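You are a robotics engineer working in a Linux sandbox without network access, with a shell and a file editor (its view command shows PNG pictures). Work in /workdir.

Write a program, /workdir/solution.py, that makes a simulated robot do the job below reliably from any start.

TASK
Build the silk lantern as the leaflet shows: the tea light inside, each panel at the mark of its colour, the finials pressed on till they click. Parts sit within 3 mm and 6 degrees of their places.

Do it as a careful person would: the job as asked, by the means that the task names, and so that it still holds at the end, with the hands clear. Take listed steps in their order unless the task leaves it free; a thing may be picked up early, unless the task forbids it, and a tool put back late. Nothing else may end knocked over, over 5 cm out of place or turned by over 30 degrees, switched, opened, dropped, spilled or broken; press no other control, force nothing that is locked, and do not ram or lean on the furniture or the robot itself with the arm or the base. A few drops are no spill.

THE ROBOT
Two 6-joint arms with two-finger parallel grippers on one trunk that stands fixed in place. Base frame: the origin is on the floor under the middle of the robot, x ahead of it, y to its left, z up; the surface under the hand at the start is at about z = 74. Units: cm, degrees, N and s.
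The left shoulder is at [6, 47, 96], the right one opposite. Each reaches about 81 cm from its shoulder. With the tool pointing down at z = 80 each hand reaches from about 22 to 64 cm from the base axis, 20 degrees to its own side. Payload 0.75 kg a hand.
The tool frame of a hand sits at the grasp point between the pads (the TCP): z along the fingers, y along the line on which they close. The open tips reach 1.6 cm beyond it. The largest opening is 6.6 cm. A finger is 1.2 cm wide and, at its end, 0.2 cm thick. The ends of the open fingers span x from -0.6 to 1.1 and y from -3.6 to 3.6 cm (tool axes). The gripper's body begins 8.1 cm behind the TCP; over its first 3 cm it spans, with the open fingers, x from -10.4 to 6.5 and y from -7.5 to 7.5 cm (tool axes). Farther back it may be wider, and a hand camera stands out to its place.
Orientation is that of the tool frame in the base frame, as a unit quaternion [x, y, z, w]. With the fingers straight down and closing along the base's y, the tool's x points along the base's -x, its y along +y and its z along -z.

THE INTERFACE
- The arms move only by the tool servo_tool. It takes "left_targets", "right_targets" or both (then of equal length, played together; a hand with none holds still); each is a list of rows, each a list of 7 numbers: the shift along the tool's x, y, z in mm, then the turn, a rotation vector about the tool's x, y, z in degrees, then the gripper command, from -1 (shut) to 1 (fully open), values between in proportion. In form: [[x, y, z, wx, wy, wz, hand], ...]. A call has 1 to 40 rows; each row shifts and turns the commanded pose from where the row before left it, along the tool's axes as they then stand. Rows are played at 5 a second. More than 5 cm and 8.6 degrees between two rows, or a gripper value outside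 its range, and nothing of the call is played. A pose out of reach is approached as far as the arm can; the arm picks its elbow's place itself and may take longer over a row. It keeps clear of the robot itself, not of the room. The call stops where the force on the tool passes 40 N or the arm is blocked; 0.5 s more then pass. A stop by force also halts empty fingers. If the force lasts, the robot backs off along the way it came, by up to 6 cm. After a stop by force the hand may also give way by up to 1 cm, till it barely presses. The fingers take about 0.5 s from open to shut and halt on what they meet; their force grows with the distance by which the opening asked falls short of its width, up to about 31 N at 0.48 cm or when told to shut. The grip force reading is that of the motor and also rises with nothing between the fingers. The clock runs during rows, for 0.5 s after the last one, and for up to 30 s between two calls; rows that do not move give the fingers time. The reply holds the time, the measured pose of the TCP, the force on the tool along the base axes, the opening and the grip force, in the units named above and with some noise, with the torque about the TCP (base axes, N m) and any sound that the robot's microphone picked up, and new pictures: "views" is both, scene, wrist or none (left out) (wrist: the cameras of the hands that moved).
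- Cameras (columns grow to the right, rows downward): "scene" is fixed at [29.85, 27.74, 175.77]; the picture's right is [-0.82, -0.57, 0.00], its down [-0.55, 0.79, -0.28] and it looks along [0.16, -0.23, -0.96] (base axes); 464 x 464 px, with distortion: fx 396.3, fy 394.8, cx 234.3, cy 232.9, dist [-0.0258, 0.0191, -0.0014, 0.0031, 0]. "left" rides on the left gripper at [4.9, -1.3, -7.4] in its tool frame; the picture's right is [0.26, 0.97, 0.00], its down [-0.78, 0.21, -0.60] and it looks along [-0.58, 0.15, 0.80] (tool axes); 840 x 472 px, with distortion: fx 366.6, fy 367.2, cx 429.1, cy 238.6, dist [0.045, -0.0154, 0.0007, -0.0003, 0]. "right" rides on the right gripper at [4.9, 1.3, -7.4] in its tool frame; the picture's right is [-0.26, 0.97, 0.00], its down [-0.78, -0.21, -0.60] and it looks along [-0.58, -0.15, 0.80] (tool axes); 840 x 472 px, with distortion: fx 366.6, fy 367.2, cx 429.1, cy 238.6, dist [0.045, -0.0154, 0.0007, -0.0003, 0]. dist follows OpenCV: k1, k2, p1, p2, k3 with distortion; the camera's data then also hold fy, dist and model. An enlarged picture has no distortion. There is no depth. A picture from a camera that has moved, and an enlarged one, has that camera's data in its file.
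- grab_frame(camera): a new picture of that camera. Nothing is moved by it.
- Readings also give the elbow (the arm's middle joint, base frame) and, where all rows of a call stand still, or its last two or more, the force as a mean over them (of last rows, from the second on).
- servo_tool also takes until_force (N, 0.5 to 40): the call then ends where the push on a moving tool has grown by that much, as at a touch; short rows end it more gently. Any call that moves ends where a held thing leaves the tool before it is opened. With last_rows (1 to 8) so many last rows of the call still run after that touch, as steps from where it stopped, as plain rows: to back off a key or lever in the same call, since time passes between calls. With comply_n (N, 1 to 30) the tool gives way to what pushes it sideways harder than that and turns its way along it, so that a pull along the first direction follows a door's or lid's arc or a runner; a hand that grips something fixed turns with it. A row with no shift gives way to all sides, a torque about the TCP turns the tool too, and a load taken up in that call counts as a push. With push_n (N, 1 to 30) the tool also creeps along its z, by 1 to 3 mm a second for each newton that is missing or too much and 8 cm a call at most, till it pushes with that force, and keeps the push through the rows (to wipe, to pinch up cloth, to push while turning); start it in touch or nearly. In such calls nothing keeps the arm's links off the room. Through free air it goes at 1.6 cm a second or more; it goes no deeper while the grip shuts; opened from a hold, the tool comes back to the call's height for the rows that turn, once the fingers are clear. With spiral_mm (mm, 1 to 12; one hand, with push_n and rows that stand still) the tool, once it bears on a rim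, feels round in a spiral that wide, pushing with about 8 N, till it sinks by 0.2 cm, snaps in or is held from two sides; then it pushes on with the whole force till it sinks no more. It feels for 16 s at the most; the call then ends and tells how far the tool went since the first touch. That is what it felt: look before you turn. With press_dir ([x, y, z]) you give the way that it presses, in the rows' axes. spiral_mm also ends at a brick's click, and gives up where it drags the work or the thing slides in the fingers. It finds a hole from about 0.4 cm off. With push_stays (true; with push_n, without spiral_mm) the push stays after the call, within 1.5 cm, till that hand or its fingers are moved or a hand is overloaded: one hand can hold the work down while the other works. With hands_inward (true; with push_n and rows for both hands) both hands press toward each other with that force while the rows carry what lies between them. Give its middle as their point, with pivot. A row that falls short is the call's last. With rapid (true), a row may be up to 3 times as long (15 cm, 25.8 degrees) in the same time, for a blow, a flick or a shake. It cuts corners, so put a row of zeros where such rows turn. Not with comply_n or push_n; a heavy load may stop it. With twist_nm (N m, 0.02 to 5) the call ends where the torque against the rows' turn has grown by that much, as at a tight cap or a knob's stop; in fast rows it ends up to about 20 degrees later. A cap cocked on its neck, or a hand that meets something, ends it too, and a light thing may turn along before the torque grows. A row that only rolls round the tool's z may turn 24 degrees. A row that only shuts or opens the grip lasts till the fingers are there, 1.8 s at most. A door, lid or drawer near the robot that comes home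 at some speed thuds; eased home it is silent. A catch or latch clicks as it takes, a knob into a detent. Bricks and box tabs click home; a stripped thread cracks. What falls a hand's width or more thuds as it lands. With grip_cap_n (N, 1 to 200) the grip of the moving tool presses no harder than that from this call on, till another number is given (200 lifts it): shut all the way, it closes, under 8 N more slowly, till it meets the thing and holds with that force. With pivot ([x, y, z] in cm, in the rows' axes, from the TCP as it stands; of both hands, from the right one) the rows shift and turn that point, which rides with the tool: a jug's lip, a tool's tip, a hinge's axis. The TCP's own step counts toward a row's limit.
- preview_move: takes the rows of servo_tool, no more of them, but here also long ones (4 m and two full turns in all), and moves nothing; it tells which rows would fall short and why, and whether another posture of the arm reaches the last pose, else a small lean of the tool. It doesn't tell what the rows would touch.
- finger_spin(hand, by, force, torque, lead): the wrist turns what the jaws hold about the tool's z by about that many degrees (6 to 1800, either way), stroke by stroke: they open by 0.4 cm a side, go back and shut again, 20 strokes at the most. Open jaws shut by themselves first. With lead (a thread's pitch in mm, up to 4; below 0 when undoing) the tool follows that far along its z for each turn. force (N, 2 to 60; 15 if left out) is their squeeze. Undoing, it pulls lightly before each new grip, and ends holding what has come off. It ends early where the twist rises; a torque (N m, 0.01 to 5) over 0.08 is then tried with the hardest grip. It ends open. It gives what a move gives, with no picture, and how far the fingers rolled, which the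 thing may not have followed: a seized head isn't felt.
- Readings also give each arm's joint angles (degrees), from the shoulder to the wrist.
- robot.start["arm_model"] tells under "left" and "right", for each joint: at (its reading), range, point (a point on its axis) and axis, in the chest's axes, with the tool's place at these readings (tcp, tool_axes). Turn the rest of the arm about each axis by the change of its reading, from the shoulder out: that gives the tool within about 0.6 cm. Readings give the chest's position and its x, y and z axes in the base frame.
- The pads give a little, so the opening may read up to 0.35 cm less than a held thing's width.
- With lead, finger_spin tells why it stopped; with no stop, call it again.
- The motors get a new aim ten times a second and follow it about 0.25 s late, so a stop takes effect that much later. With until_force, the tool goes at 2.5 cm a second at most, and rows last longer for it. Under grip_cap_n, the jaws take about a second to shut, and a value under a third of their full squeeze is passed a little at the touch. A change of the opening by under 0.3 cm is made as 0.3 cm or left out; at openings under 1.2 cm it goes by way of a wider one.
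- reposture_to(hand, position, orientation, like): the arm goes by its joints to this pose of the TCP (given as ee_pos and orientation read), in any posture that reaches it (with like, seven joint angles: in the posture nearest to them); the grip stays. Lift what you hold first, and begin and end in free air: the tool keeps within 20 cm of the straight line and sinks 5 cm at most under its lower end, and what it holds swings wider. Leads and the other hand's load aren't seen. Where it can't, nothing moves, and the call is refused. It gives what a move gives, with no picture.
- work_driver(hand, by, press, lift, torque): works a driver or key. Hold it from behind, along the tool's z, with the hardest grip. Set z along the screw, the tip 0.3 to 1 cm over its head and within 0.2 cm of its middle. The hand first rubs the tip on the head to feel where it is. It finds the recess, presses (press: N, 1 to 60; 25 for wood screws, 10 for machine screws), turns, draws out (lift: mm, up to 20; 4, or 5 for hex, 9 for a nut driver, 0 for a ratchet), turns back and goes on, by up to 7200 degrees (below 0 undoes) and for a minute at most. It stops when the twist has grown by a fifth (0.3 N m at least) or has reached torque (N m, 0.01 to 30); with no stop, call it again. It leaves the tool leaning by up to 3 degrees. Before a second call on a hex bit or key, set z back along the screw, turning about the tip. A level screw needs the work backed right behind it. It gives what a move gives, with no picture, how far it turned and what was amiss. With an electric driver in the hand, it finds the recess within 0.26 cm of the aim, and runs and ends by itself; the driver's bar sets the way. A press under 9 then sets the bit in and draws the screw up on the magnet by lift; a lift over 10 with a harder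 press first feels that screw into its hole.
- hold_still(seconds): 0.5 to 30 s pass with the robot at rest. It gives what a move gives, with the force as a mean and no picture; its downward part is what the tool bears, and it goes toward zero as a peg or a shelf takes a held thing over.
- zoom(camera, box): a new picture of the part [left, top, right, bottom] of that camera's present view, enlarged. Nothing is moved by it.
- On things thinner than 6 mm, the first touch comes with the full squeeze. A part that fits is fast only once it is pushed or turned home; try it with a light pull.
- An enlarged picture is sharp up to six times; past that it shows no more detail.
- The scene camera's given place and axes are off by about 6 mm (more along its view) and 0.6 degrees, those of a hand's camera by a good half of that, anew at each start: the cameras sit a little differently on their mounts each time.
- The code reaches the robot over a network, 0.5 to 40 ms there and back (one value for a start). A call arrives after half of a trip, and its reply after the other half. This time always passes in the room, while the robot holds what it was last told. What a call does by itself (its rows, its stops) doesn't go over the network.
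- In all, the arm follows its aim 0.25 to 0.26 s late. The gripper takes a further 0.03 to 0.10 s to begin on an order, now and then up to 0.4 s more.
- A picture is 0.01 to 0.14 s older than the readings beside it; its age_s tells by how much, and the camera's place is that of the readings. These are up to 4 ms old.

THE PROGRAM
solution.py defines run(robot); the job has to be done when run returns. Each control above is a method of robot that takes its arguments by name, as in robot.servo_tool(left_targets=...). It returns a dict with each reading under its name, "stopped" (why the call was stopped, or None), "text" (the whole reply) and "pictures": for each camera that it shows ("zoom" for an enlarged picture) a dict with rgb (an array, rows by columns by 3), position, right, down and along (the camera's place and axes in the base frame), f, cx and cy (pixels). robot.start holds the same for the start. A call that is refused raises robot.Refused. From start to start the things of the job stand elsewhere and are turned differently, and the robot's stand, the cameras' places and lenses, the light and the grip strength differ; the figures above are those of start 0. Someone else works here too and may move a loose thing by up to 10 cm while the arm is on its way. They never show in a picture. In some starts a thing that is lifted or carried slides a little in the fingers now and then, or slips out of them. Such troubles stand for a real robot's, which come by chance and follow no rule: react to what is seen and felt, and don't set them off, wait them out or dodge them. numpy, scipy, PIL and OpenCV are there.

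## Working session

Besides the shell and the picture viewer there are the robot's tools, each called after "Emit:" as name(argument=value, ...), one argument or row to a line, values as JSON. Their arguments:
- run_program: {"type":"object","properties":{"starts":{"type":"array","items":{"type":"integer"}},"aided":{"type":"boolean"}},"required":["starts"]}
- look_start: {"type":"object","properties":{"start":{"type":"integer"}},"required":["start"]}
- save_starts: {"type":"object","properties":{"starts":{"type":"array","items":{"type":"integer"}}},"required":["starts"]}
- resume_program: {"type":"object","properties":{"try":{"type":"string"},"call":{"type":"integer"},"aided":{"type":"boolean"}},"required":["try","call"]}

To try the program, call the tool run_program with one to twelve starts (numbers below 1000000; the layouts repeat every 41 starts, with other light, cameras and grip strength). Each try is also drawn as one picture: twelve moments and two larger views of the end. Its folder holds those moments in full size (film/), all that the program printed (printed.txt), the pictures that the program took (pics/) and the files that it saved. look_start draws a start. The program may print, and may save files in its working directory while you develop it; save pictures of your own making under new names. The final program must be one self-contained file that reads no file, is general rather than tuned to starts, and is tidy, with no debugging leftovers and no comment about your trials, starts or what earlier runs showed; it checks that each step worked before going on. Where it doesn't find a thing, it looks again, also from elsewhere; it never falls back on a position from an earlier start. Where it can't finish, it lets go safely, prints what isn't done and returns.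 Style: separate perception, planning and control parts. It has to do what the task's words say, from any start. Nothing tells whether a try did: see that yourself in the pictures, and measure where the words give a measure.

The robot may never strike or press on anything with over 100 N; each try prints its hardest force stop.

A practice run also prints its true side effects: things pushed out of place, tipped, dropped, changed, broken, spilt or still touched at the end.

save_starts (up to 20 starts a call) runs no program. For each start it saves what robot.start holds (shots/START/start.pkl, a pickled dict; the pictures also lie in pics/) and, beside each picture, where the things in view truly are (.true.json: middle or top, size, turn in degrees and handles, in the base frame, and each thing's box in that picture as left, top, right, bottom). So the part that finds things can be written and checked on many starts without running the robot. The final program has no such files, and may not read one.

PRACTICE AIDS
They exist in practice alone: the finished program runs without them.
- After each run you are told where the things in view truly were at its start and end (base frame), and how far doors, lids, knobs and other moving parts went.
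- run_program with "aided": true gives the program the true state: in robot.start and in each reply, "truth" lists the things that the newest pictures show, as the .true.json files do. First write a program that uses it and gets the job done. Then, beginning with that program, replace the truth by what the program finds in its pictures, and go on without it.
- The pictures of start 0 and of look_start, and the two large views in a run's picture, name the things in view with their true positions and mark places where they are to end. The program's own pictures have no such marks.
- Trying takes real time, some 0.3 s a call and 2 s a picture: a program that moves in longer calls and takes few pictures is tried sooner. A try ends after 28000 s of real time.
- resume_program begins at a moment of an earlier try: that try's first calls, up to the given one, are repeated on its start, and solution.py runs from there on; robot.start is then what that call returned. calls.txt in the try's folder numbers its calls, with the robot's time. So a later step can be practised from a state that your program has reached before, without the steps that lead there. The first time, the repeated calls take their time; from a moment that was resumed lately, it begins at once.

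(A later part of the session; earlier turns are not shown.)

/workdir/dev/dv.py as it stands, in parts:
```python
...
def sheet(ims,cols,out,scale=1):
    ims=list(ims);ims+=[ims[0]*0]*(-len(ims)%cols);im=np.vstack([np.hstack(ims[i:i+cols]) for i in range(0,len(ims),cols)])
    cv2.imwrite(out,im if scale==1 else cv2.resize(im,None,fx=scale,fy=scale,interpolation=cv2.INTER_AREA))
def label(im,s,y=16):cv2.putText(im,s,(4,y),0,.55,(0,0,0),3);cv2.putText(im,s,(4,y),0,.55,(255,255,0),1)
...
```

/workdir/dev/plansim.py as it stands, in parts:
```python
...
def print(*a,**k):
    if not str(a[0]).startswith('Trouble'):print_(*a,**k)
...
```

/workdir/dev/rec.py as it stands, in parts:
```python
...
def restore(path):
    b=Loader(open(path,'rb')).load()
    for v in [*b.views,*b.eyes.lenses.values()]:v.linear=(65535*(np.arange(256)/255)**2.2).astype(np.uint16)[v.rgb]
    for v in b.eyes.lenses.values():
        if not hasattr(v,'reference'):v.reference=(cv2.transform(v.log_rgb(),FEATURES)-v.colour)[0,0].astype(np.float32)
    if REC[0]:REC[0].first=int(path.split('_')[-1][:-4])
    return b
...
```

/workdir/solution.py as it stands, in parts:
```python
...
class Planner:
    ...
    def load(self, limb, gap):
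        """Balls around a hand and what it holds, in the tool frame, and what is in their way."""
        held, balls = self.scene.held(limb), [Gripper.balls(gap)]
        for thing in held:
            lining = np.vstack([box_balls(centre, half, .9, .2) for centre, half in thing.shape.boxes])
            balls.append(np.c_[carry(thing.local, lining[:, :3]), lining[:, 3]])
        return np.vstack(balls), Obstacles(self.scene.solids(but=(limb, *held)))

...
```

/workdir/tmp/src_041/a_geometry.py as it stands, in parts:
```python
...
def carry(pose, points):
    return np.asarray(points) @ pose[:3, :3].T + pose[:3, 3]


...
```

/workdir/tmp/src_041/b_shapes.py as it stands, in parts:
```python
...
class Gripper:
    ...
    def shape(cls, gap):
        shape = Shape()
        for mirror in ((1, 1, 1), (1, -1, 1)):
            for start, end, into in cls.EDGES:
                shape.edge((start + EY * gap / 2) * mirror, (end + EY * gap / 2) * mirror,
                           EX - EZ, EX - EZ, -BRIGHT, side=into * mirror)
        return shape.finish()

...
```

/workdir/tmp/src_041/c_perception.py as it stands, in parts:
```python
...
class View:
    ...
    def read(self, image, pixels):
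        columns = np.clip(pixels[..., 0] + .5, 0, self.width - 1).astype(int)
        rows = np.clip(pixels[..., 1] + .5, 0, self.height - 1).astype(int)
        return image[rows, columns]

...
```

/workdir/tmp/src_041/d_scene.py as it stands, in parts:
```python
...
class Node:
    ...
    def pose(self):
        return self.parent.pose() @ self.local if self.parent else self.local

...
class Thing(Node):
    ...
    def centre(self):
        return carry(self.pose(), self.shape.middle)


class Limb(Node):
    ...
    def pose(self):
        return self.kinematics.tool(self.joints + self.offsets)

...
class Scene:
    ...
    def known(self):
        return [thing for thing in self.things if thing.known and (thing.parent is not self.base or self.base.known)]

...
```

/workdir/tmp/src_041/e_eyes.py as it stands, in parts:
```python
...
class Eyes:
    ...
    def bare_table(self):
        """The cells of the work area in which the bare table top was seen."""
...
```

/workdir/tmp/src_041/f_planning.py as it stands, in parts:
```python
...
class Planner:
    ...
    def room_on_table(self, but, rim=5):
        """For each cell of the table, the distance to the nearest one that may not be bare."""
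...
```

```bash
cd /workdir && cat dev/plansim.py dev/dv.py dev/rec.py; grep -E "RESULT|PRESSED|TROUBLE|PLAN|slid|STOP|search|DRAW" runs/043_start7048/notes.txt | cut -c1-170; cat runs/042_start7048/printed.txt
```

```text
"""Offline run of the planner: exact motion, perfect sight. usage: plansim.py run[:seed] ..."""
exec(open('/workdir/dev/dv.py').read())
import glob,traceback
def first_state(run):
    b=last_state(run,0);fresh=Planner(b.scene,b.eyes)
    for k,v in vars(fresh).items():
        if not hasattr(b.planner,k):setattr(b.planner,k,v)
    for t in b.scene.things:
        if not hasattr(t,"origin"):t.origin=None
        if not hasattr(t,"seat"):t.seat=None
        if not hasattr(t,'presses'):t.presses=0;t.clicked=False
    if not hasattr(b,'rack_moves'):b.rack_moves=0
    b.scene.clicked=False
    if not hasattr(b.scene,'rails'):
        p=max((b.scene.frame.pose()@q for q in QUARTERS),key=lambda p:p[0,0]);b.scene.rails=[flat_pose(*p[:2,3],76,yaw_of(p))]
    return b
LOG=[];truth_of=lambda n:[]
def follow(s,path,carry_on=False,**o):
    s.limb.assume(np.array(path[-1]));s.command=s.limb.joints;return True
def play(s,commands,**o):
    s.limb.assume(np.array(commands[-1]));s.command=s.limb.joints;return {'stopped':None}
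def grip(s,opening,**o):s.limb.gap=opening or getattr(s,'width',0)
Arm.follow,Arm.play,Arm.grip=follow,play,grip;Arm.synchronise=lambda s:None
Arm.reach=lambda s,goal:s.glide(goal);Arm.stroke=lambda s,d,**o:0
def press(s,*a):s.scene.clicked=RNG.random()<.6
Arm.press=press
Builder.look=lambda s,*a:None;Builder.search=lambda s,*a:None;Builder.inspect=lambda s:None
def study(s,t):t.studied=True
Builder.study=study
seize=Builder.seize
def seize2(s,thing,leg):
    s.arms[leg.limb].width=HANDLING[thing.kind].width;seize(s,thing,leg);s.arms[leg.limb].width=0
Builder.seize=seize2
def insert(s,thing,limbs,seat,by_feel):
    arm=s.arms[limbs[-1]];s.scene.clicked=False;arm.hover(thing,s.mouth(thing,seat),1.3);arm.glide(s.scene.base.pose()@seat@inverse(thing.local))
    if thing.kind=='finial':arm.press()
    if len(limbs)<2 and thing.kind!='light':LOG.append('unwatched')
    return True
Builder.insert=insert
def footprint(b,pose,half=7.4):
    p=carry(inverse(pose),table_grid(b.eyes.CELL));return (np.abs(p[...,:2]).max(-1)<half)
slide=Builder.slide_base
def slide2(s,leg,moves):
    free(s);slide(s,leg,moves);base=s.scene.base
    base.local=nudged(base.local,RNG.normal(size=6)*(.4,.4,0,0,0,4*DEG))
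Builder.slide_base=slide2
def free(b):b.bare|=footprint(b,b.scene.base.pose(),9)&b.table
def note(s,*w):
    if w[0]=='PLAN':LOG.append('%s%s%+.0f:%.0f%s'%(w[1].split()[-1][:3],w[3][0].upper(),w[5],w[8],'' if w[7] is not None else '*'))
    elif w[0]=='slide':LOG.append('SLIDE(%.0f,%.0f,%.0f)'%(*w[2],w[3]))
    elif w[0]=='DRAW':LOG.append('DRAW')
    elif w[0]=='TROUBLE':LOG.append('!!'+str(w[1]))
Builder.note=note
def simulate(run,seed):
    global RNG;RNG=np.random.default_rng(seed);b=first_state(run);sc=b.scene;LOG.clear()
    if not all(t.known for t in sc.things):return print(run,'not all known')
    b.bare=b.eyes.bare_table();b.eyes.bare_table=lambda:b.bare.copy()
    pts=np.argwhere(cv2.erode(b.bare,np.ones((3,3),np.uint8)))[:,::-1].astype(np.int32);b.table=np.zeros_like(b.bare);cv2.fillConvexPoly(b.table,cv2.convexHull(pts),1);b.table=b.table>0
    b.eyes.marks=np.eye(4)[RNG.permutation(4)]*9 if seed or not b.eyes.mark_colours() else b.eyes.marks
    if seed:
        room=b.planner.room_on_table(sc.base)[1];off=~b.table
        for _ in range(300):
            a=RNG.uniform(0,6.28);p=nudged(sc.base.pose(),np.r_[RNG.uniform(4,10)*np.array([np.cos(a),np.sin(a)]),0,0,0,0]);f=footprint(b,p)
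            if ((room>0)|off)[f].all() and off[f].mean()<.35:free(b);sc.base.local=p;break
    start=sc.base.centre();t=time.time()
    try:b.build()
    except Exception:LOG.append(traceback.format_exc())
    print('OK  ' if not b.to_do() else 'FAIL',run,int(run.split('start')[-1])%41,seed,'base %.0f,%.0f'%tuple(start[:2]),'%.0fs'%(time.time()-t),' '.join(LOG),flush=True)
    return b
print_=print
def print(*a,**k):
    if not str(a[0]).startswith('Trouble'):print_(*a,**k)
if __name__=='__main__':
    for a in sys.argv[1:]:
        run,_,seeds=a.partition(':')
        for seed in (seeds or '0').split(','):simulate(run,int(seed))
import sys,pickle,json,time,os
for f in sorted(os.listdir('/workdir/src')):
    if f.endswith('.py') and f[0] in os.environ.get('PARTS','abcdefgh'): exec(compile(open('/workdir/src/'+f).read(),'/workdir/src/'+f,'exec'))
np.set_printoptions(precision=3,suppress=True,linewidth=220)
def pic(p): return p if 'rgb' in p else {**p,'rgb':np.ascontiguousarray((cv2.imread(p['file']) if 'file' in p else cv2.imdecode(p['png'],1))[:,:,::-1])}
def campose(p):
    u,_,v=np.linalg.svd(np.array([p['right'],p['down'],p['along']]).T);return pose_of(p['position'],u@v)
def toolpose(r,h):return pose_of(r[h+'_ee_pos'],Rotation.from_quat(r[h+'_orientation']).as_matrix())
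def loadlog(run):return pickle.load(open(f'/workdir/runs/{run}/log.pkl','rb'))
def loadstart(s):return pickle.load(open(f'/workdir/shots/{s}/start.pkl','rb'))
def truth(s):
    T={}
    for c in('scene','left','right'):
        for t in json.load(open(f'/workdir/shots/{s%41}/pics/000_{c}.true.json'))['things']:T[(t['name'],tuple(t['centre']))]=t
    return list(T.values())
def dots(im,px,hits,z=1):
    for p,h in zip(px,hits):cv2.circle(im,tuple(np.round(((p+.5)*z-.5)*16).astype(int).tolist()),14,(0,255,0) if h>.4 else (0,0,255),-1,cv2.LINE_AA,4)
def sheet(ims,cols,out,scale=1):
    ims=list(ims);ims+=[ims[0]*0]*(-len(ims)%cols);im=np.vstack([np.hstack(ims[i:i+cols]) for i in range(0,len(ims),cols)])
    cv2.imwrite(out,im if scale==1 else cv2.resize(im,None,fx=scale,fy=scale,interpolation=cv2.INTER_AREA))
def label(im,s,y=16):cv2.putText(im,s,(4,y),0,.55,(0,0,0),3);cv2.putText(im,s,(4,y),0,.55,(255,255,0),1)
def true_pose(t,shape):
    """rough pose from a truth entry (tilt direction unknown)"""
    c=np.array(t['centre'],float);n=t['name'];yaw=t['yaw']*DEG
    if 'board' in n:return flat_pose(c[0],c[1],74,yaw+np.pi/2)
    z={'base':74,'post':c[2]-4.75,'panel':c[2]-4.5,'frame':c[2]-.4,'finial':c[2]-1.05,'light':c[2]-1.9}[n.split()[-1]]
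    return flat_pose(c[0],c[1],z,yaw)
def seed(scene,T):
    left={'post':list(scene.posts),'finial':list(scene.finials)}
    for t in T:
        n=t['name'];k=n.split()[-1]
        if t['tilt']>5:continue
        th={'lantern base':scene.base,'post board':scene.boards[0],'panel board':scene.boards[1],'battery tea light':scene.light,'lantern top frame':scene.frame}.get(n)
        if th is None:th=scene.panels[n.split()[0]] if k=='panel' else left[k].pop()
        th.put(None,true_pose(t,th.shape),doubt((.05,.05,.03),(1.5,1.5,.5) if k=='panel' else (.1,.1,.5)),doubt(.2,2))
exec(open('/workdir/dev/rec.py').read())
def last_state(run,n=None):
    ns=sorted(int(f[6:-4]) for f in os.listdir('/workdir/runs/'+run) if f.startswith('state_'));return restore('/workdir/runs/%s/state_%d.pkl'%(run,ns[-1] if n is None else ns[n]))

import pickle, time, os, io, traceback
class Recorder:
    """Development wrapper: logs every call with its pictures."""
    def __init__(s,robot):
        s.r=robot; s.Refused=robot.Refused; s.start=robot.start; s.log=[]; s.t0=time.time(); s.inside=0; s.first=0; s.npic=0; s.keep('start',{},robot.start)
    def keep(s,name,kw,rep):
        d={k:v for k,v in rep.items() if k!='pictures'}
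        d['pictures']={c:{**{k:v for k,v in p.items() if k!='rgb'},'file':os.path.abspath('raw_%04d_%s.png'%(s.first+len(s.log),c))} for c,p in rep.get('pictures',{}).items()}
        for c,p in rep.get('pictures',{}).items():cv2.imwrite(d['pictures'][c]['file'],p['rgb'][:,:,::-1],[cv2.IMWRITE_PNG_COMPRESSION,1])
        s.log.append((name,kw,d)); s.last=d
    def __getattr__(s,name):
        def call(**kw):
            t=time.time(); rep=getattr(s.r,name)(**kw); rep['real']=time.time()-t; s.inside+=rep['real']; s.keep(name,kw,rep); s.npic+=len(rep.get('pictures',{}))
            if rep.get('stopped'):say('STOPPED',rep['stopped'])
            extra=[l for l in rep['text'].split('\n') if not l.startswith(('t:','left','right','chest','stopped','stops so far'))]
            extra+=[l for l in rep['text'].split('\n') if 'out of reach' in l]
            if extra:say('TEXT',*extra)
            if rep.get('t',0)>4500:raise SystemError('time cap')
            return rep
        return call
    def count(s):return s.first+len(s.log)-1
    def save(s):
        pickle.dump(s.log,open('log.pkl','wb')); print('calls',s.count(),'pictures',s.npic,'t',s.last.get('t'),'real %.0f s, in calls %.0f s'%(time.time()-s.t0,s.inside))
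REC=[None]
def say(*w):
    r=REC[0]
    with open('notes.txt','a') as f:print('%d t%s'%(r.count(),r.last.get('t')) if r else '',*[np.array2string(x,precision=2,suppress_small=True,max_line_width=200).replace('\n','') if isinstance(x,np.ndarray) else round(float(x),2) if isinstance(x,float) else x for x in w],file=f)
class Saver(pickle.Pickler):
    def persistent_id(s,o):
        if isinstance(o,Recorder):return ('robot',)
        if isinstance(o,type) and globals().get(o.__name__) is o and o is not Rotation:return ('class',o.__name__)
    def reducer_override(s,o):
        if type(o).__name__=='View':
            d={k:v for k,v in vars(o).items() if k not in('linear','distances')};d['distances']=None
            return copyreg.__newobj__,(type(o),),d
        return NotImplemented
import copyreg
class Loader(pickle.Unpickler):
    def persistent_load(s,p):return REC[0] if p[0]=='robot' else globals()[p[1]]
def checkpoint(b,tag):
    n=REC[0].count();say('CHECKPOINT',tag)
    with open('state_%d.pkl'%n,'wb') as f:Saver(f).dump(b)
def restore(path):
    b=Loader(open(path,'rb')).load()
    for v in [*b.views,*b.eyes.lenses.values()]:v.linear=(65535*(np.arange(256)/255)**2.2).astype(np.uint16)[v.rgb]
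    for v in b.eyes.lenses.values():
        if not hasattr(v,'reference'):v.reference=(cv2.transform(v.log_rgb(),FEATURES)-v.colour)[0,0].astype(np.float32)
    if REC[0]:REC[0].first=int(path.split('_')[-1][:-4])
    return b
def overlay(eyes,view,thing,fitter,fit):
    if not getattr(eyes,'tracing',0):return
    sc=eyes.scene;cam=view.limb.camera
    if not hasattr(view,'canvas'):view.canvas=view.rgb[:,:,::-1].copy();view.number=getattr(view,'shot',REC[0].count())
    if fit:
        fitter.refine(fit.pose,fit.pose,np.eye(6)*1e-10)
        for p,h in zip(*fitter.debug[:2]):cv2.circle(view.canvas,tuple(np.round(p*16).astype(int).tolist()),12,(0,255,0) if h>.4 else (0,0,255),-1,cv2.LINE_AA,4)
        e=step_between(thing.pose(),cam.pose()@fit.pose)
        say('  fit',thing.name,'m %.2f seen %.0f like %.2f sur %.0f'%(fit.matched,fit.seen,fitter.likeness(fit.pose[None],True)[0][0],sc.surprise(cam,thing,fit)),np.r_[e[:3]*10,e[3:]/DEG].round(1))
    else:say('  fit',thing.name,'none')
    cv2.imwrite('fit_%04d.jpg'%view.number,view.canvas)
def hooks():
    Arm.note=lambda s,*w:say(*w);Builder.note=lambda s,*w:checkpoint(s,'') if w[0]=='CHECKPOINT' else say(*w);Eyes.note=overlay;track=Eyes.track
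    def traced(s,*a,**k):
        s.tracing=1
        try:return track(s,*a,**k)
        finally:s.tracing=0
    Eyes.track=traced
    play=Arm.play
    def played(s,commands,**o):
        c,j=s.command,s.limb.joints;r=play(s,commands,**o)
        if 0:say('  J',len(commands),'cmd',(s.command-c)/DEG,'got',(s.limb.joints-j)/DEG,'lag',(s.command-s.limb.joints)/DEG)
        return r
    Arm.play=played
def truth_of(name):
    return [t for t in REC[0].last.get('truth',[]) if name in t['name']]
_hooks=hooks
def hooks():
    _hooks();snap=Builder.snap
    def snapped(s,limb):
        v=snap(s,limb);v.shot=REC[0].count();return v
    Builder.snap=snapped
def tilt_of(pose):return np.arccos(np.clip(pose[2,2],-1,1))
27 t51.0 search 0 ['blue panel', 'finial'] [[ 70. -41.  75.] [ 70. -41.  75.]]
39 t105.6 search 1 [] []
39 t105.6 slide left [43.16 -3.82] 7.4 33.93
55 t152.2 slid [ 0.52  1.01 -0.    0.   -0.    0.19]
64 t175.2 TROUBLE no way to bring a tea light to its place
64 t175.2 TROUBLE no way to bring a tea light to its place
64 t175.2 TROUBLE no way to bring a tea light to its place
64 t175.2 TROUBLE no way to bring a tea light to its place
64 t175.2 TROUBLE no way to bring a tea light to its place
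64 t175.2 TROUBLE no way to bring a tea light to its place
64 t175.2 TROUBLE no way to bring a tea light to its place
64 t175.2 TROUBLE no way to bring a tea light to its place
64 t175.2 TROUBLE no way to bring a tea light to its place
64 t175.2 TROUBLE no way to bring a tea light to its place
64 t175.2 TROUBLE no way to bring a tea light to its place
64 t175.2 TROUBLE no way to bring a tea light to its place
64 t175.2 slide left [43.66 -2.37] 18.85 270.63
81 t219.5 slid [-0.05 -0.22 -0.    0.   -0.    0.01]
81 t219.5 TROUBLE no way to bring a tea light to its place
81 t219.5 TROUBLE no way to bring a tea light to its place
81 t219.5 slide right [43.43 -2.34] 19.7 307.22
98 t264.6 slid [ 0.18 -0.15  0.    0.    0.   -0.  ]
98 t264.6 slide right [42.46 -8.62] -0.37 54.16
113 t290.1 slid [ 0.72  0.71  0.    0.    0.   -0.13]
113 t290.1 PLAN tea light [45.38 23.16 75.93] left tilt -0.0 [0.3 0.  2.5] None 9.29
136 t343.9 PLAN tea light [38.52  5.55 74.95] right tilt -10.0 [0.1  0.   2.54] None 5.26
192 t421.5 RESULT False tea light [0.3  0.24 0.2 ] [([43.0, -7.8, 77.1], -101.0, 0)]
192 t421.5 slide right [46.04 -8.62] -0.48 53.11
207 t455.1 slid [-0.42  0.31  0.    0.    0.    0.06]
207 t455.1 slide right [45.78 -8.73] 1.73 52.83
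223 t486.6 slid [ 0.02  0.1  -0.    0.    0.   -0.01]
223 t486.6 PLAN post [ 57.33 -27.39  79.42] right tilt 30.0 [0.63 0.   8.7 ] 0 3.19
268 t561.3 RESULT False post [ 0.64 -0.03  0.32] [([50.5, -3.5, 80.1], -179.0, 0)]
268 t561.3 PLAN post [ 57.43 -21.47  79.41] right tilt 8.0 [0.4 0.  8.9] 0 0.57
311 t633.5 RESULT False post [0.11 0.04 0.34] [([50.7, -13.5, 80.1], -179.0, 0)]
311 t633.5 PLAN post [ 63.78 -27.48  79.57] right tilt -15.0 [0.1 0.  9. ] 0 1.17
357 t701.9 RESULT False post [0.16 0.05 0.35] [([40.4, -3.7, 80.1], 1.0, 0)]
357 t701.9 PLAN post [ 63.96 -21.57  79.39] right tilt 22.0 [0.56 0.   8.78] 0 1.44
405 t768.8 RESULT False post [ 0.25 -0.24  0.43] [([40.7, -13.7, 80.1], 2.0, 0)]
405 t768.8 DRAW yellow panel [-8.93  1.14 -0.  ]
421 t800.2 slide left [50.04 -1.22] -24.32 55.27
437 t836.4 slid [-1.89 -0.79 -0.01  0.    0.   -0.24]
437 t836.4 slide right [51.74 -1.47] -24.22 58.58
453 t869.5 slid [-0.18 -0.79 -0.   -0.    0.    0.11]
453 t869.5 TROUBLE no way to bring a blue panel to its place
453 t869.5 slide left [49.14  0.6 ] -5.49 56.95
470 t908.4 slid [ 0.72 -0.65 -0.01  0.   -0.    0.12]
470 t908.4 slide left [48.19 -0.53] 6.1 67.19
487 t946.9 slid [ 0.31  0.32 -0.    0.   -0.    0.05]
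487 t946.9 TROUBLE no way to bring a blue panel to its place
487 t946.9 slide right [44.63  0.81] -3.09 77.35
503 t982.0 slid [ 0.56 -0.75 -0.   -0.   -0.   -0.14]
503 t982.0 slide left [45.39  0.91] -9.08 66.01
520 t1017.0 slid [ 0.41 -0.34 -0.    0.    0.    0.05]
520 t1017.0 PLAN blue panel [58.41 16.43 79.33] left tilt 40.0 [0.78 0.   8.76] 0 4.68
616 t1136.5 RESULT False blue panel [0.44 1.19 0.75] []
616 t1136.5 PLAN black panel [52.7  17.14 79.26] left tilt 40.0 [0.78 0.   8.76] 0 5.32
631 t1171.0 TROUBLE out of reach
631 t1171.0 TROUBLE no way to bring a black panel to its place
631 t1171.0 TROUBLE no way to bring a black panel to its place
631 t1171.0 TROUBLE no way to bring a black panel to its place
631 t1171.0 TROUBLE no way to bring a black panel to its place
631 t1171.0 TROUBLE no way to bring a black panel to its place
631 t1171.0 TROUBLE no way to bring a black panel to its place
631 t1171.0 TROUBLE no way to bring a black panel to its place
631 t1171.0 TROUBLE no way to bring a black panel to its place
631 t1171.0 TROUBLE no way to bring a black panel to its place
631 t1171.0 TROUBLE no way to bring a black panel to its place
631 t1171.0 TROUBLE no way to bring a black panel to its place
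631 t1171.0 TROUBLE no way to bring a black panel to its place
631 t1171.0 TROUBLE no way to bring a black panel to its place
631 t1171.0 TROUBLE no way to bring a black panel to its place
Trouble: out of reach
Trouble: no way to bring a black panel to its place
Trouble: no way to bring a black panel to its place
Trouble: no way to bring a black panel to its place
Trouble: no way to bring a black panel to its place
Trouble: no way to bring a black panel to its place
Trouble: no way to bring a black panel to its place
Trouble: no way to bring a black panel to its place
Trouble: no way to bring a black panel to its place
Trouble: no way to bring a black panel to its place
Trouble: no way to bring a black panel to its place
Trouble: no way to bring a black panel to its place
Trouble: no way to bring a black panel to its place
Trouble: no way to bring a black panel to its place
Trouble: no way to bring a black panel to its place
Not done: yellow panel (not in place), red panel (not in place), black panel (not in place), top frame (not in place), finial (not in place), finial (not in place), finial (not in place), finial (not in place)
```

```bash
cd /workdir && ls runs/042_start7048 runs/042_start7048/film runs/044_start7043 runs/044_start7043/film; sed -n 50,62p runs/042_start7043/calls.txt | cut -c1-400
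```

```text
runs/042_start7048:
calls.txt
film
film.png
pics
printed.txt
solution.py

runs/042_start7048/film:
00_0s.png
01_31s.png
02_94s.png
03_132s.png
04_204s.png
05_261s.png
06_363s.png
07_459s.png
08_636s.png
09_789s.png
10_1033s.png
11_1135s.png

runs/044_start7043:
calls.txt
film
film.png
pics
printed.txt
solution.py

runs/044_start7043/film:
00_0s.png
01_14s.png
02_20s.png
03_37s.png
04_42s.png
05_83s.png
06_89s.png
07_104s.png
08_120s.png
09_142s.png
10_150s.png
11_155s.png
50 141.8 s servo_tool
51 143.1 s servo_tool
52 144.0 s servo_tool
53 146.2 s servo_tool
54 147.7 s servo_tool
55 148.5 s servo_tool
56 149.9 s servo_tool
57 154.8 s servo_tool
58 155.5 s reposture_to
59 156.5 s servo_tool
60 164.9 s servo_tool
61 165.7 s servo_tool
62 166.7 s servo_tool
```

View /workdir/runs/042_start7048/film.png

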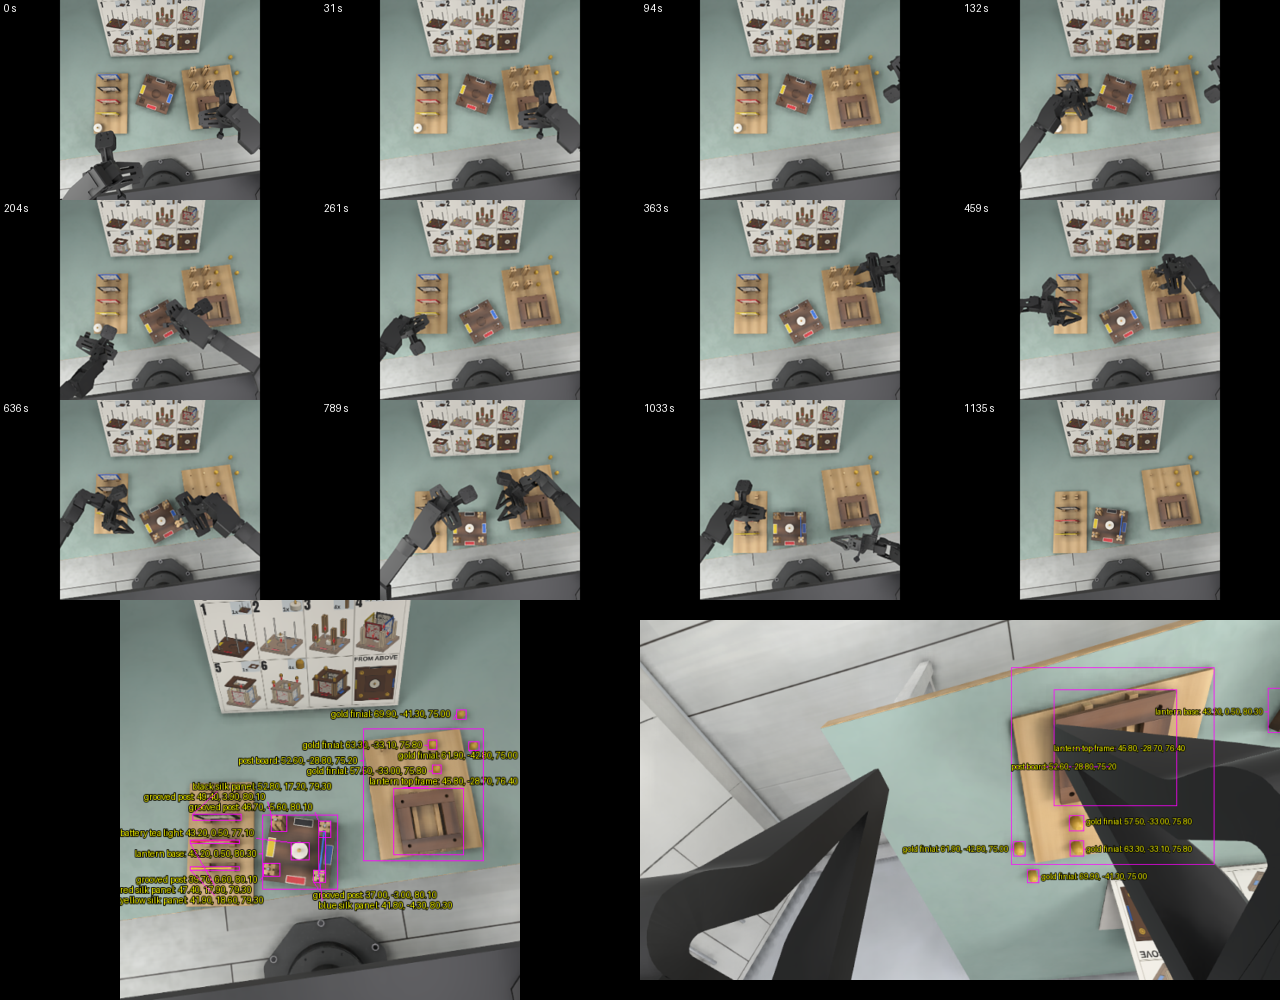

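View /workdir/runs/044_start7043/film.png

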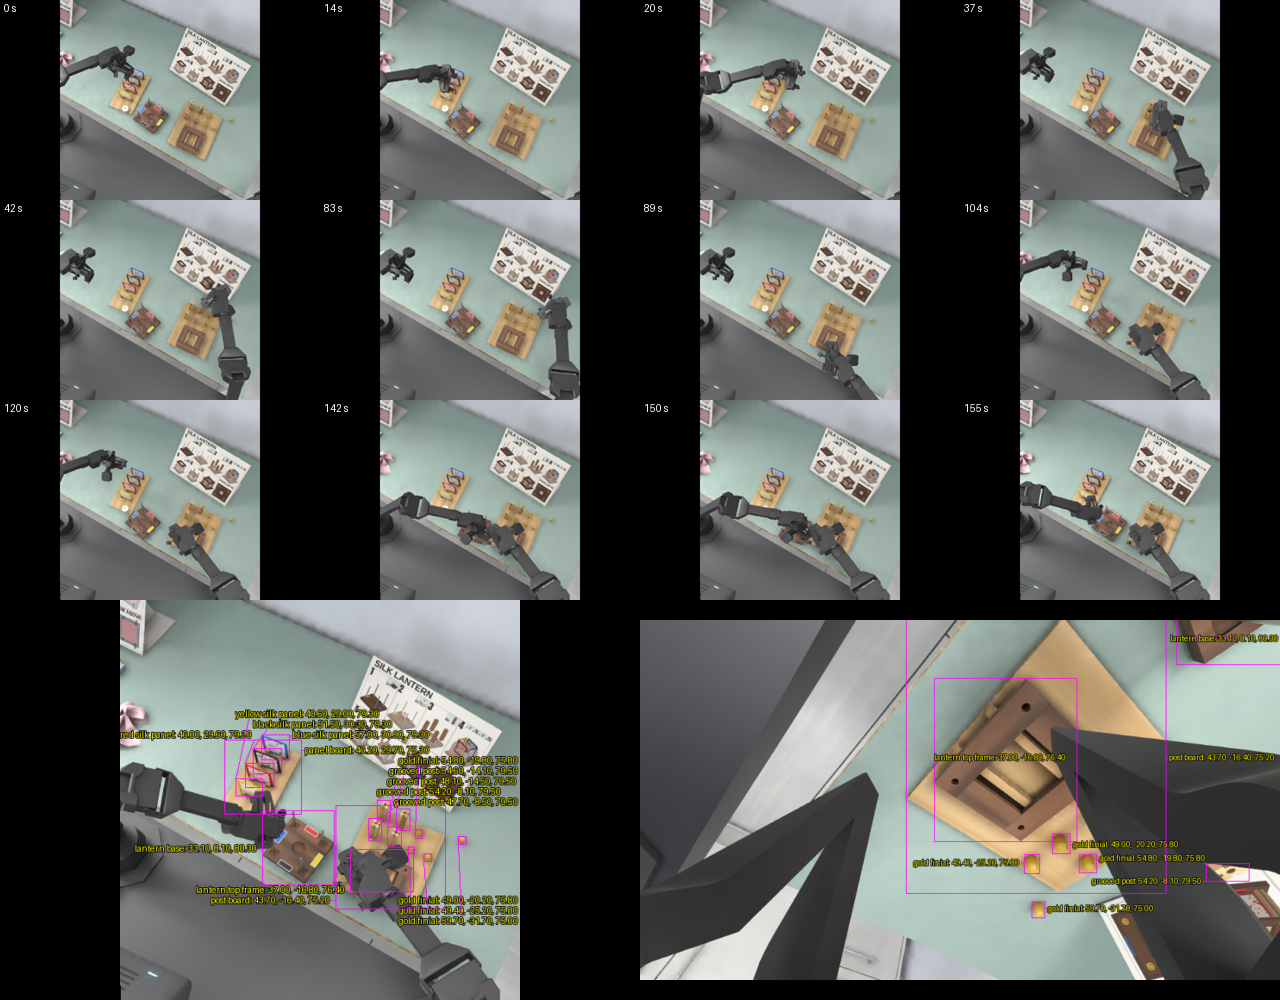

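```bash
cd /workdir && cat runs/044_start7043/printed.txt | cut -c1-900; cat runs/044_start7043/solution.py; ls runs/044_start7043/pics | tail -8; python - <<'E'
import pickle
s=pickle.load(open('shots/0/start.pkl','rb'));m=s['arm_model']['left']
print(m if not isinstance(m,dict) else {k:v for k,v in m.items()})
E
```

```text
t: 154.8
left_ee_pos: [31.97, 20.68, 86.69]
left_orientation: [0.852, -0.415, -0.002, -0.318]
left_wrist_force: [-1.5, 2.1, 0.3]
left_torque: [-0.05, 0.03, -0.06]
left_finger_gap: 6.57
left_grasp_force: 0.0
left_joint angles: [60.8, 25.8, 0.0, 100.6, -30.2, 78.8, -158.5]
left_elbow: [14.99, 30.9, 120.4]
right_ee_pos: [25.64, -14.41, 94.32]
right_orientation: [0.314, 0.949, 0.0, -0.01]
right_wrist_force: [0.0, 0.4, -0.4]
right_torque: [0.02, 0.01, 0.02]
right_finger_gap: 6.6
right_grasp_force: 0.0
right_joint angles: [58.3, 8.0, 0.0, 102.7, 1.2, 69.6, 94.4]
right_elbow: [11.3, -38.39, 124.89]
left joints allow a turn about the tool's z of: [10.0, -330.0]
chest position: [-0.01, -0.02, 96.01]
chest axes: [[1.0, 0.0, 0.0], [0.0, 1.0, 0.0], [0.0, 0.0, 1.0]]
stops so far: 1, the hardest at 60 N
stopped in row 20 (left hand): the force on the tool passed its limit at 60 N (the readings are from after the stop); the commanded pose is now the measured one
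def run(robot):
    print(robot.start['text'][:1500])
    r=robot.grab_frame(camera='scene')
074_scene.json
074_scene.png
{'at': [60.59, 18.42, 0.0, 62.64, 0.07, 99.68, 60.46], 'range': [[-175.0, 175.0], [-104.0, 70.0], [0.0, 0.0], [2.0, 178.0], [-175.0, 175.0], [-105.0, 126.0], [-175.0, 175.0]], 'point': [[6.0, 47.0, -4.81], [6.0, 47.0, 0.0], [6.0, 47.0, 0.0], [13.43, 33.82, 26.58], [23.13, 16.61, 29.69], [27.98, 8.0, 31.25], [27.9, 8.12, 20.77]], 'axis': [[0.0, 0.0, -1.0], [0.8712, 0.491, 0.0], [0.0, 0.0, 0.0], [0.8712, 0.491, 0.0], [-0.485, 0.8606, -0.1555], [0.8712, 0.4908, -0.0012], [0.0073, -0.0106, 0.9999]], 'slides': [False, False, False, False, False, False, False], 'tcp': [27.84, 8.22, 11.28], 'tool_axes': [[-1.0, 0.0016, 0.0065], [0.0017, 0.9999, 0.0106], [-0.0065, 0.0106, -0.9999]]}
```

```bash
cd /workdir && python - <<'E'
import cv2,numpy as np
a=[cv2.imread('runs/044_start7043/film/'+f) for f in ('10_150s.png','11_155s.png')]
print(a[0].shape)
cv2.imwrite('tmp/a.png',np.hstack([cv2.resize(x[x.shape[0]//4:x.shape[0]*9//10,:x.shape[1]*6//10],None,fx=2.4,fy=2.4,interpolation=cv2.INTER_CUBIC) for x in a]))
E
```

```text
(400, 640, 3)
```

View /workdir/tmp/a.png

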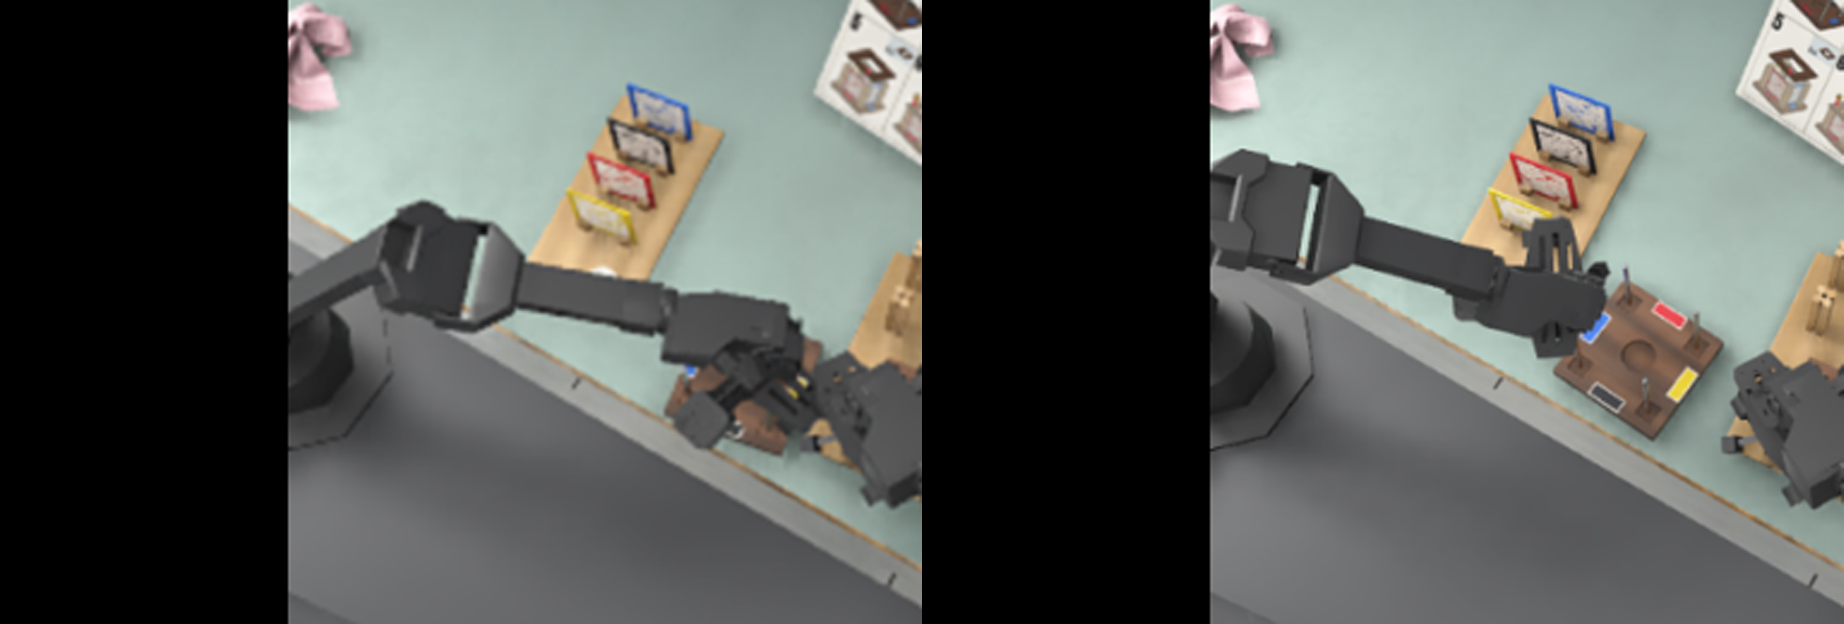

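```bash
cd /workdir && cat > solution.py <<'E'
import pickle
def run(robot):
    print(robot.start['text'][:1000])
    r=robot.grab_frame(camera='scene')
    pickle.dump(({k:v for k,v in robot.start.items() if k!='pictures'},r.get('truth')),open('s.pkl','wb'))
E
ls runs/043_start7043 | grep state; grep -E "RESULT|TROUBLE|PLAN|slid|STOP|search|DRAW|STUDY" runs/043_start7043/notes.txt | head -8 | cut -c1-170; ls runs/042_start7043/pics | head -60 | tr '\n' ' '
```

```text
state_100.pkl
state_1046.pkl
state_1100.pkl
state_147.pkl
state_198.pkl
state_245.pkl
state_300.pkl
state_385.pkl
state_39.pkl
state_508.pkl
state_66.pkl
state_711.pkl
state_763.pkl
state_815.pkl
state_824.pkl
state_834.pkl
state_843.pkl
state_852.pkl
state_908.pkl
state_971.pkl
state_995.pkl
27 t51.6 search 0 ['black panel', 'blue panel'] [[ 21. -18.  79.] [ 29.   6.  79.] [ 57.  31.  79.]]
39 t103.1 search 1 [] []
39 t103.1 slide left [33.91  4.14] -0.32 6.76
56 t148.3 slid [-0.8   0.79  0.   -0.   -0.    0.19]
66 t175.8 STUDY tea light [34.09 25.39 75.82] True [34.08 25.4  75.82] 0.68 [(1.03, 1), (0.39, 89), (0.07, 90), (0.05, 90)] [([34.1, 25.2, 76.7], 0)]
66 t175.8 PLAN tea light [34.08 25.4  75.82] left tilt -0.0 [0.3 0.  2.5] 0 0.07
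100 t224.0 RESULT False tea light [0.35 0.19 0.11] [([33.1, 4.7, 77.1], -88.0, 0)]
100 t224.0 PLAN post [ 48.09 -14.39  79.54] right tilt 38.0 [0.7  0.   8.61] 0 5.18
000_left.json 000_left.png 000_right.json 000_right.png 000_scene.json 000_scene.png 006_left.json 006_left.png 009_left.json 009_left.png 013_left.json 013_left.png 017_left.json 017_left.png 023_right.json 023_right.png 026_right.json 026_right.png 030_right.json 030_right.png 034_right.json 034_right.png 038_right.json 038_right.png 042_right.json 042_right.png 046_left.json 046_left.png 050_left.json 050_left.png 054_left.json 054_left.png 057_left.json 057_left.png 069_left.json 069_left.png 077_left.json 077_left.png 081_left.json 081_left.png 084_left.json 084_left.png 087_left.json 087_left.png 097_left.json 097_left.png 1004_left.json 1004_left.png 1005_right.json 1005_right.png 1007_left.json 1007_left.png 1008_right.json 1008_right.png 1025_left.json 1025_left.png 1026_right.json 1026_right.png 102_right.json 102_right.png 
```

Emit:
resume_program(
  try="042_start7043",
  call=56,
  aided=true,
)

```text
start 7043: the program ran to its end; ended at 150 s after 1 calls; force stops 0; side effects: none; picture: runs/046_start7043/film.png
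truly, at the start (base frame, cm): lantern base middle [37.9, 9.9, 80.3], turned 83.0 degrees; grooved post middle [47.7, -8.5, 79.5], turned -86.0 degrees; grooved post middle [54.2, -8.1, 79.5], turned -86.0 degrees; grooved post middle [48.1, -14.5, 79.5], turned -86.0 degrees; grooved post middle [54.6, -14.1, 79.5], turned -86.0 degrees; battery tea light middle [34.1, 25.2, 76.7], turned 5.0 degrees; red silk panel middle [46.0, 29.6, 79.3], turned -83.0 degrees; blue silk panel middle [57.0, 30.9, 79.3], turned -83.0 degrees; black silk panel middle [51.5, 30.3, 79.3], turned -83.0 degrees; yellow silk panel middle [40.6, 29.0, 79.3], turned -83.0 degrees; lantern top frame middle [37.0, -16.8, 76.4], turned -86.0 degrees; gold finial middle [49.0, -20.2, 75.8], turned 94.0 degrees; gold finial middle [54.8, -19.8, 75.8], turned 94.0 degrees; gold finial middle [49.4, -25.2, 75.8], turned 94.0 degrees; gold finial middle [59.7, -31.7, 75.0], turned 85.0 degrees; panel board middle [46.2, 29.7, 75.3], turned -83.0 degrees
truly, at the end (base frame, cm): lantern base middle [32.5, 3.8, 80.3], turned 100.0 degrees; grooved post middle [47.7, -8.5, 79.5], turned -86.0 degrees; grooved post middle [54.2, -8.1, 79.5], turned -86.0 degrees; grooved post middle [48.1, -14.5, 79.5], turned -86.0 degrees; grooved post middle [54.6, -14.1, 79.5], turned -86.0 degrees; battery tea light middle [34.1, 25.2, 76.7], turned 5.0 degrees; red silk panel middle [46.0, 29.6, 79.3], turned -83.0 degrees; blue silk panel middle [57.0, 30.9, 79.3], turned -83.0 degrees; black silk panel middle [51.5, 30.3, 79.3], turned -83.0 degrees; yellow silk panel middle [40.6, 29.0, 79.3], turned -83.0 degrees; lantern top frame middle [37.0, -16.8, 76.4], turned -86.0 degrees; gold finial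 middle [49.0, -20.2, 75.8], turned 94.0 degrees; gold finial middle [54.8, -19.8, 75.8], turned 94.0 degrees; gold finial middle [49.4, -25.2, 75.8], turned 94.0 degrees; gold finial middle [59.7, -31.7, 75.0], turned 85.0 degrees; post board middle [43.7, -16.4, 75.2], turned -86.0 degrees
t: 149.9
left_ee_pos: [27.98, -1.38, 87.07]
left_orientation: [0.994, -0.111, -0.012, -0.014]
left_wrist_force: [0.7, 3.2, -12.5]
left_mean force: [1.36, 3.46, -11.94]
left_torque: [0.02, -0.07, -0.01]
left_finger_gap: 6.6
left_grasp_force: 0.0
left_joint angles: [65.4, 42.6, 0.0, 61.0, 0.3, 78.4, -127.4]
left_elbow: [16.3, 24.62, 114.11]
right_ee_pos: [25.7, -14.46, 94.32]
right_orientation: [0.315, 0.949, 0.0, -0.01]
right_wrist_force: [-0.4, -4.5, 7.4]
right_mean force: [-0.32, -4.86, 6.93]
right_torque: [0.73, -0.14, -0.07]
right_finger_gap: 6.51
right_grasp_force: 0.0
right_joint angles: [58.2, 8.0, 0.0, 102.7, 1.2, 69.6, 94.4]
right_elbow: [11.3, -38.39, 124.88]
left joints allow a turn about the tool's z of: [40.0, -300.0]
chest position: [-0.01, -0.02, 96.01]
chest axes: [[1.0, 0.0, 0.0], [0.0, 1.0, 0.0], [0.0, 0.0, 1.0]]
```

```bash
cd /workdir && cp tmp/final_042.py solution.py
```

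```text
(no output)
```

```bash
cd /workdir && grep -n "def bare_table" -A42 src/e_eyes.py; grep -n "def read_cells" -B1 -A8 src/e_eyes.py;  grep -n "def table_grid" -A6 src/*.py; grep -n "def distinct" -A14 src/*.py
```

```text
318:    def bare_table(self):
319-        """The cells of the work area in which the bare table top was seen."""
320-        cells = table_grid(self.CELL)
321-        bare = np.zeros(cells.shape[:2], np.uint8)
322-        for limb, joints, packed in self.table_views:
323-            lens, table = self.lenses[limb.name], np.unpackbits(packed, axis=1)
324-            points = carry(inverse(limb.camera_at(joints)), cells)
325-            pixels = lens.project(points)
326-            inside = np.all((pixels > 0) & (pixels < (lens.width, lens.height)), axis=-1) & (points[..., 2] > 1)
327-            bare |= inside & (lens.read(table, pixels) > 0)
328-        return bare
313-
314:    def read_cells(self, cells, points):
315-        index = np.round((points[..., :2] - WORK_AREA[0]) / self.CELL).astype(int).clip(0, np.array(cells.shape) - 1)
316-        return cells[index[..., 0], index[..., 1]]
317-
318-    def bare_table(self):
319-        """The cells of the work area in which the bare table top was seen."""
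320-        cells = table_grid(self.CELL)
321-        bare = np.zeros(cells.shape[:2], np.uint8)
322-        for limb, joints, packed in self.table_views:
src/e_eyes.py:39:def table_grid(spacing, z=TABLE):
src/e_eyes.py-40-    axes = [np.arange(low, high, spacing) for low, high in WORK_AREA.T]
src/e_eyes.py-41-    return np.stack(np.meshgrid(*axes, [z], indexing="ij"), axis=-1)[:, :, 0]
src/e_eyes.py-42-
src/e_eyes.py-43-
src/e_eyes.py-44-class Eyes:
src/e_eyes.py-45-    """Turns pictures into knowledge of the scene."""
src/c_perception.py:294:def distinct(points, spacing, most):
src/c_perception.py-295-    """Indices of the first points that keep the spacing from those before them."""
src/c_perception.py-296-    free, chosen = np.ones(len(points), bool), []
src/c_perception.py-297-    while free.any() and len(chosen) < most:
src/c_perception.py-298-        chosen.append(free.argmax())
src/c_perception.py-299-        free &= norm(points - points[chosen[-1]], axis=1) > spacing
src/c_perception.py-300-    return chosen
```

```bash
cd /workdir && cat > tmp/v1.py <<'E'
exec(open('/workdir/dev/dv.py').read())
ims=[]
for n in (39,64,453,631):
    b=restore('runs/043_start7048/state_%d.pkl'%n)
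    cells,room=b.planner.room_on_table(b.scene.base)
    bare=b.eyes.bare_table()
    im=np.dstack([bare*120,(room>0)*100+np.minimum(room*20,150),(room>1.4)*100]).astype(np.uint8)
    im=cv2.resize(im,None,fx=3,fy=3,interpolation=cv2.INTER_NEAREST)
    def px(p):return tuple(np.round((np.array(p)[1::-1]-cells[0,0,1::-1])/b.eyes.CELL*3+1.5).astype(int).tolist())
    for t in b.scene.known():
        for p in carry(t.pose(),t.shape.point[::3]):cv2.circle(im,px(p),0,(255,255,255))
    im=np.ascontiguousarray(im[::-1,::-1]);label(im,str(n));ims.append(im)
    print(n,b.scene.base.centre(),cells[0,0],cells[-1,-1],[ (y,cells[np.argmax(bare[:,int((y-cells[0,0,1])/b.eyes.CELL)]),0,0]) for y in (-10,-5,0,5)])
sheet(ims,2,'tmp/a.png')
E
python tmp/v1.py
```

```text
39 [57.269 -4.444 80.32 ] [ 18. -58.  74.] [71.5 57.5 74. ] [(-10, np.float64(34.0)), (-5, np.float64(34.0)), (0, np.float64(34.0)), (5, np.float64(34.0))]
64 [43.696 -2.848 80.321] [ 18. -58.  74.] [71.5 57.5 74. ] [(-10, np.float64(34.0)), (-5, np.float64(34.0)), (0, np.float64(34.0)), (5, np.float64(34.0))]
453 [51.577 -2.257 80.321] [ 18. -58.  74.] [71.5 57.5 74. ] [(-10, np.float64(33.5)), (-5, np.float64(33.5)), (0, np.float64(31.5)), (5, np.float64(34.0))]
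631 [45.804  0.555 80.302] [ 18. -58.  74.] [71.5 57.5 74. ] [(-10, np.float64(34.0)), (-5, np.float64(34.0)), (0, np.float64(31.5)), (5, np.float64(32.5))]
```

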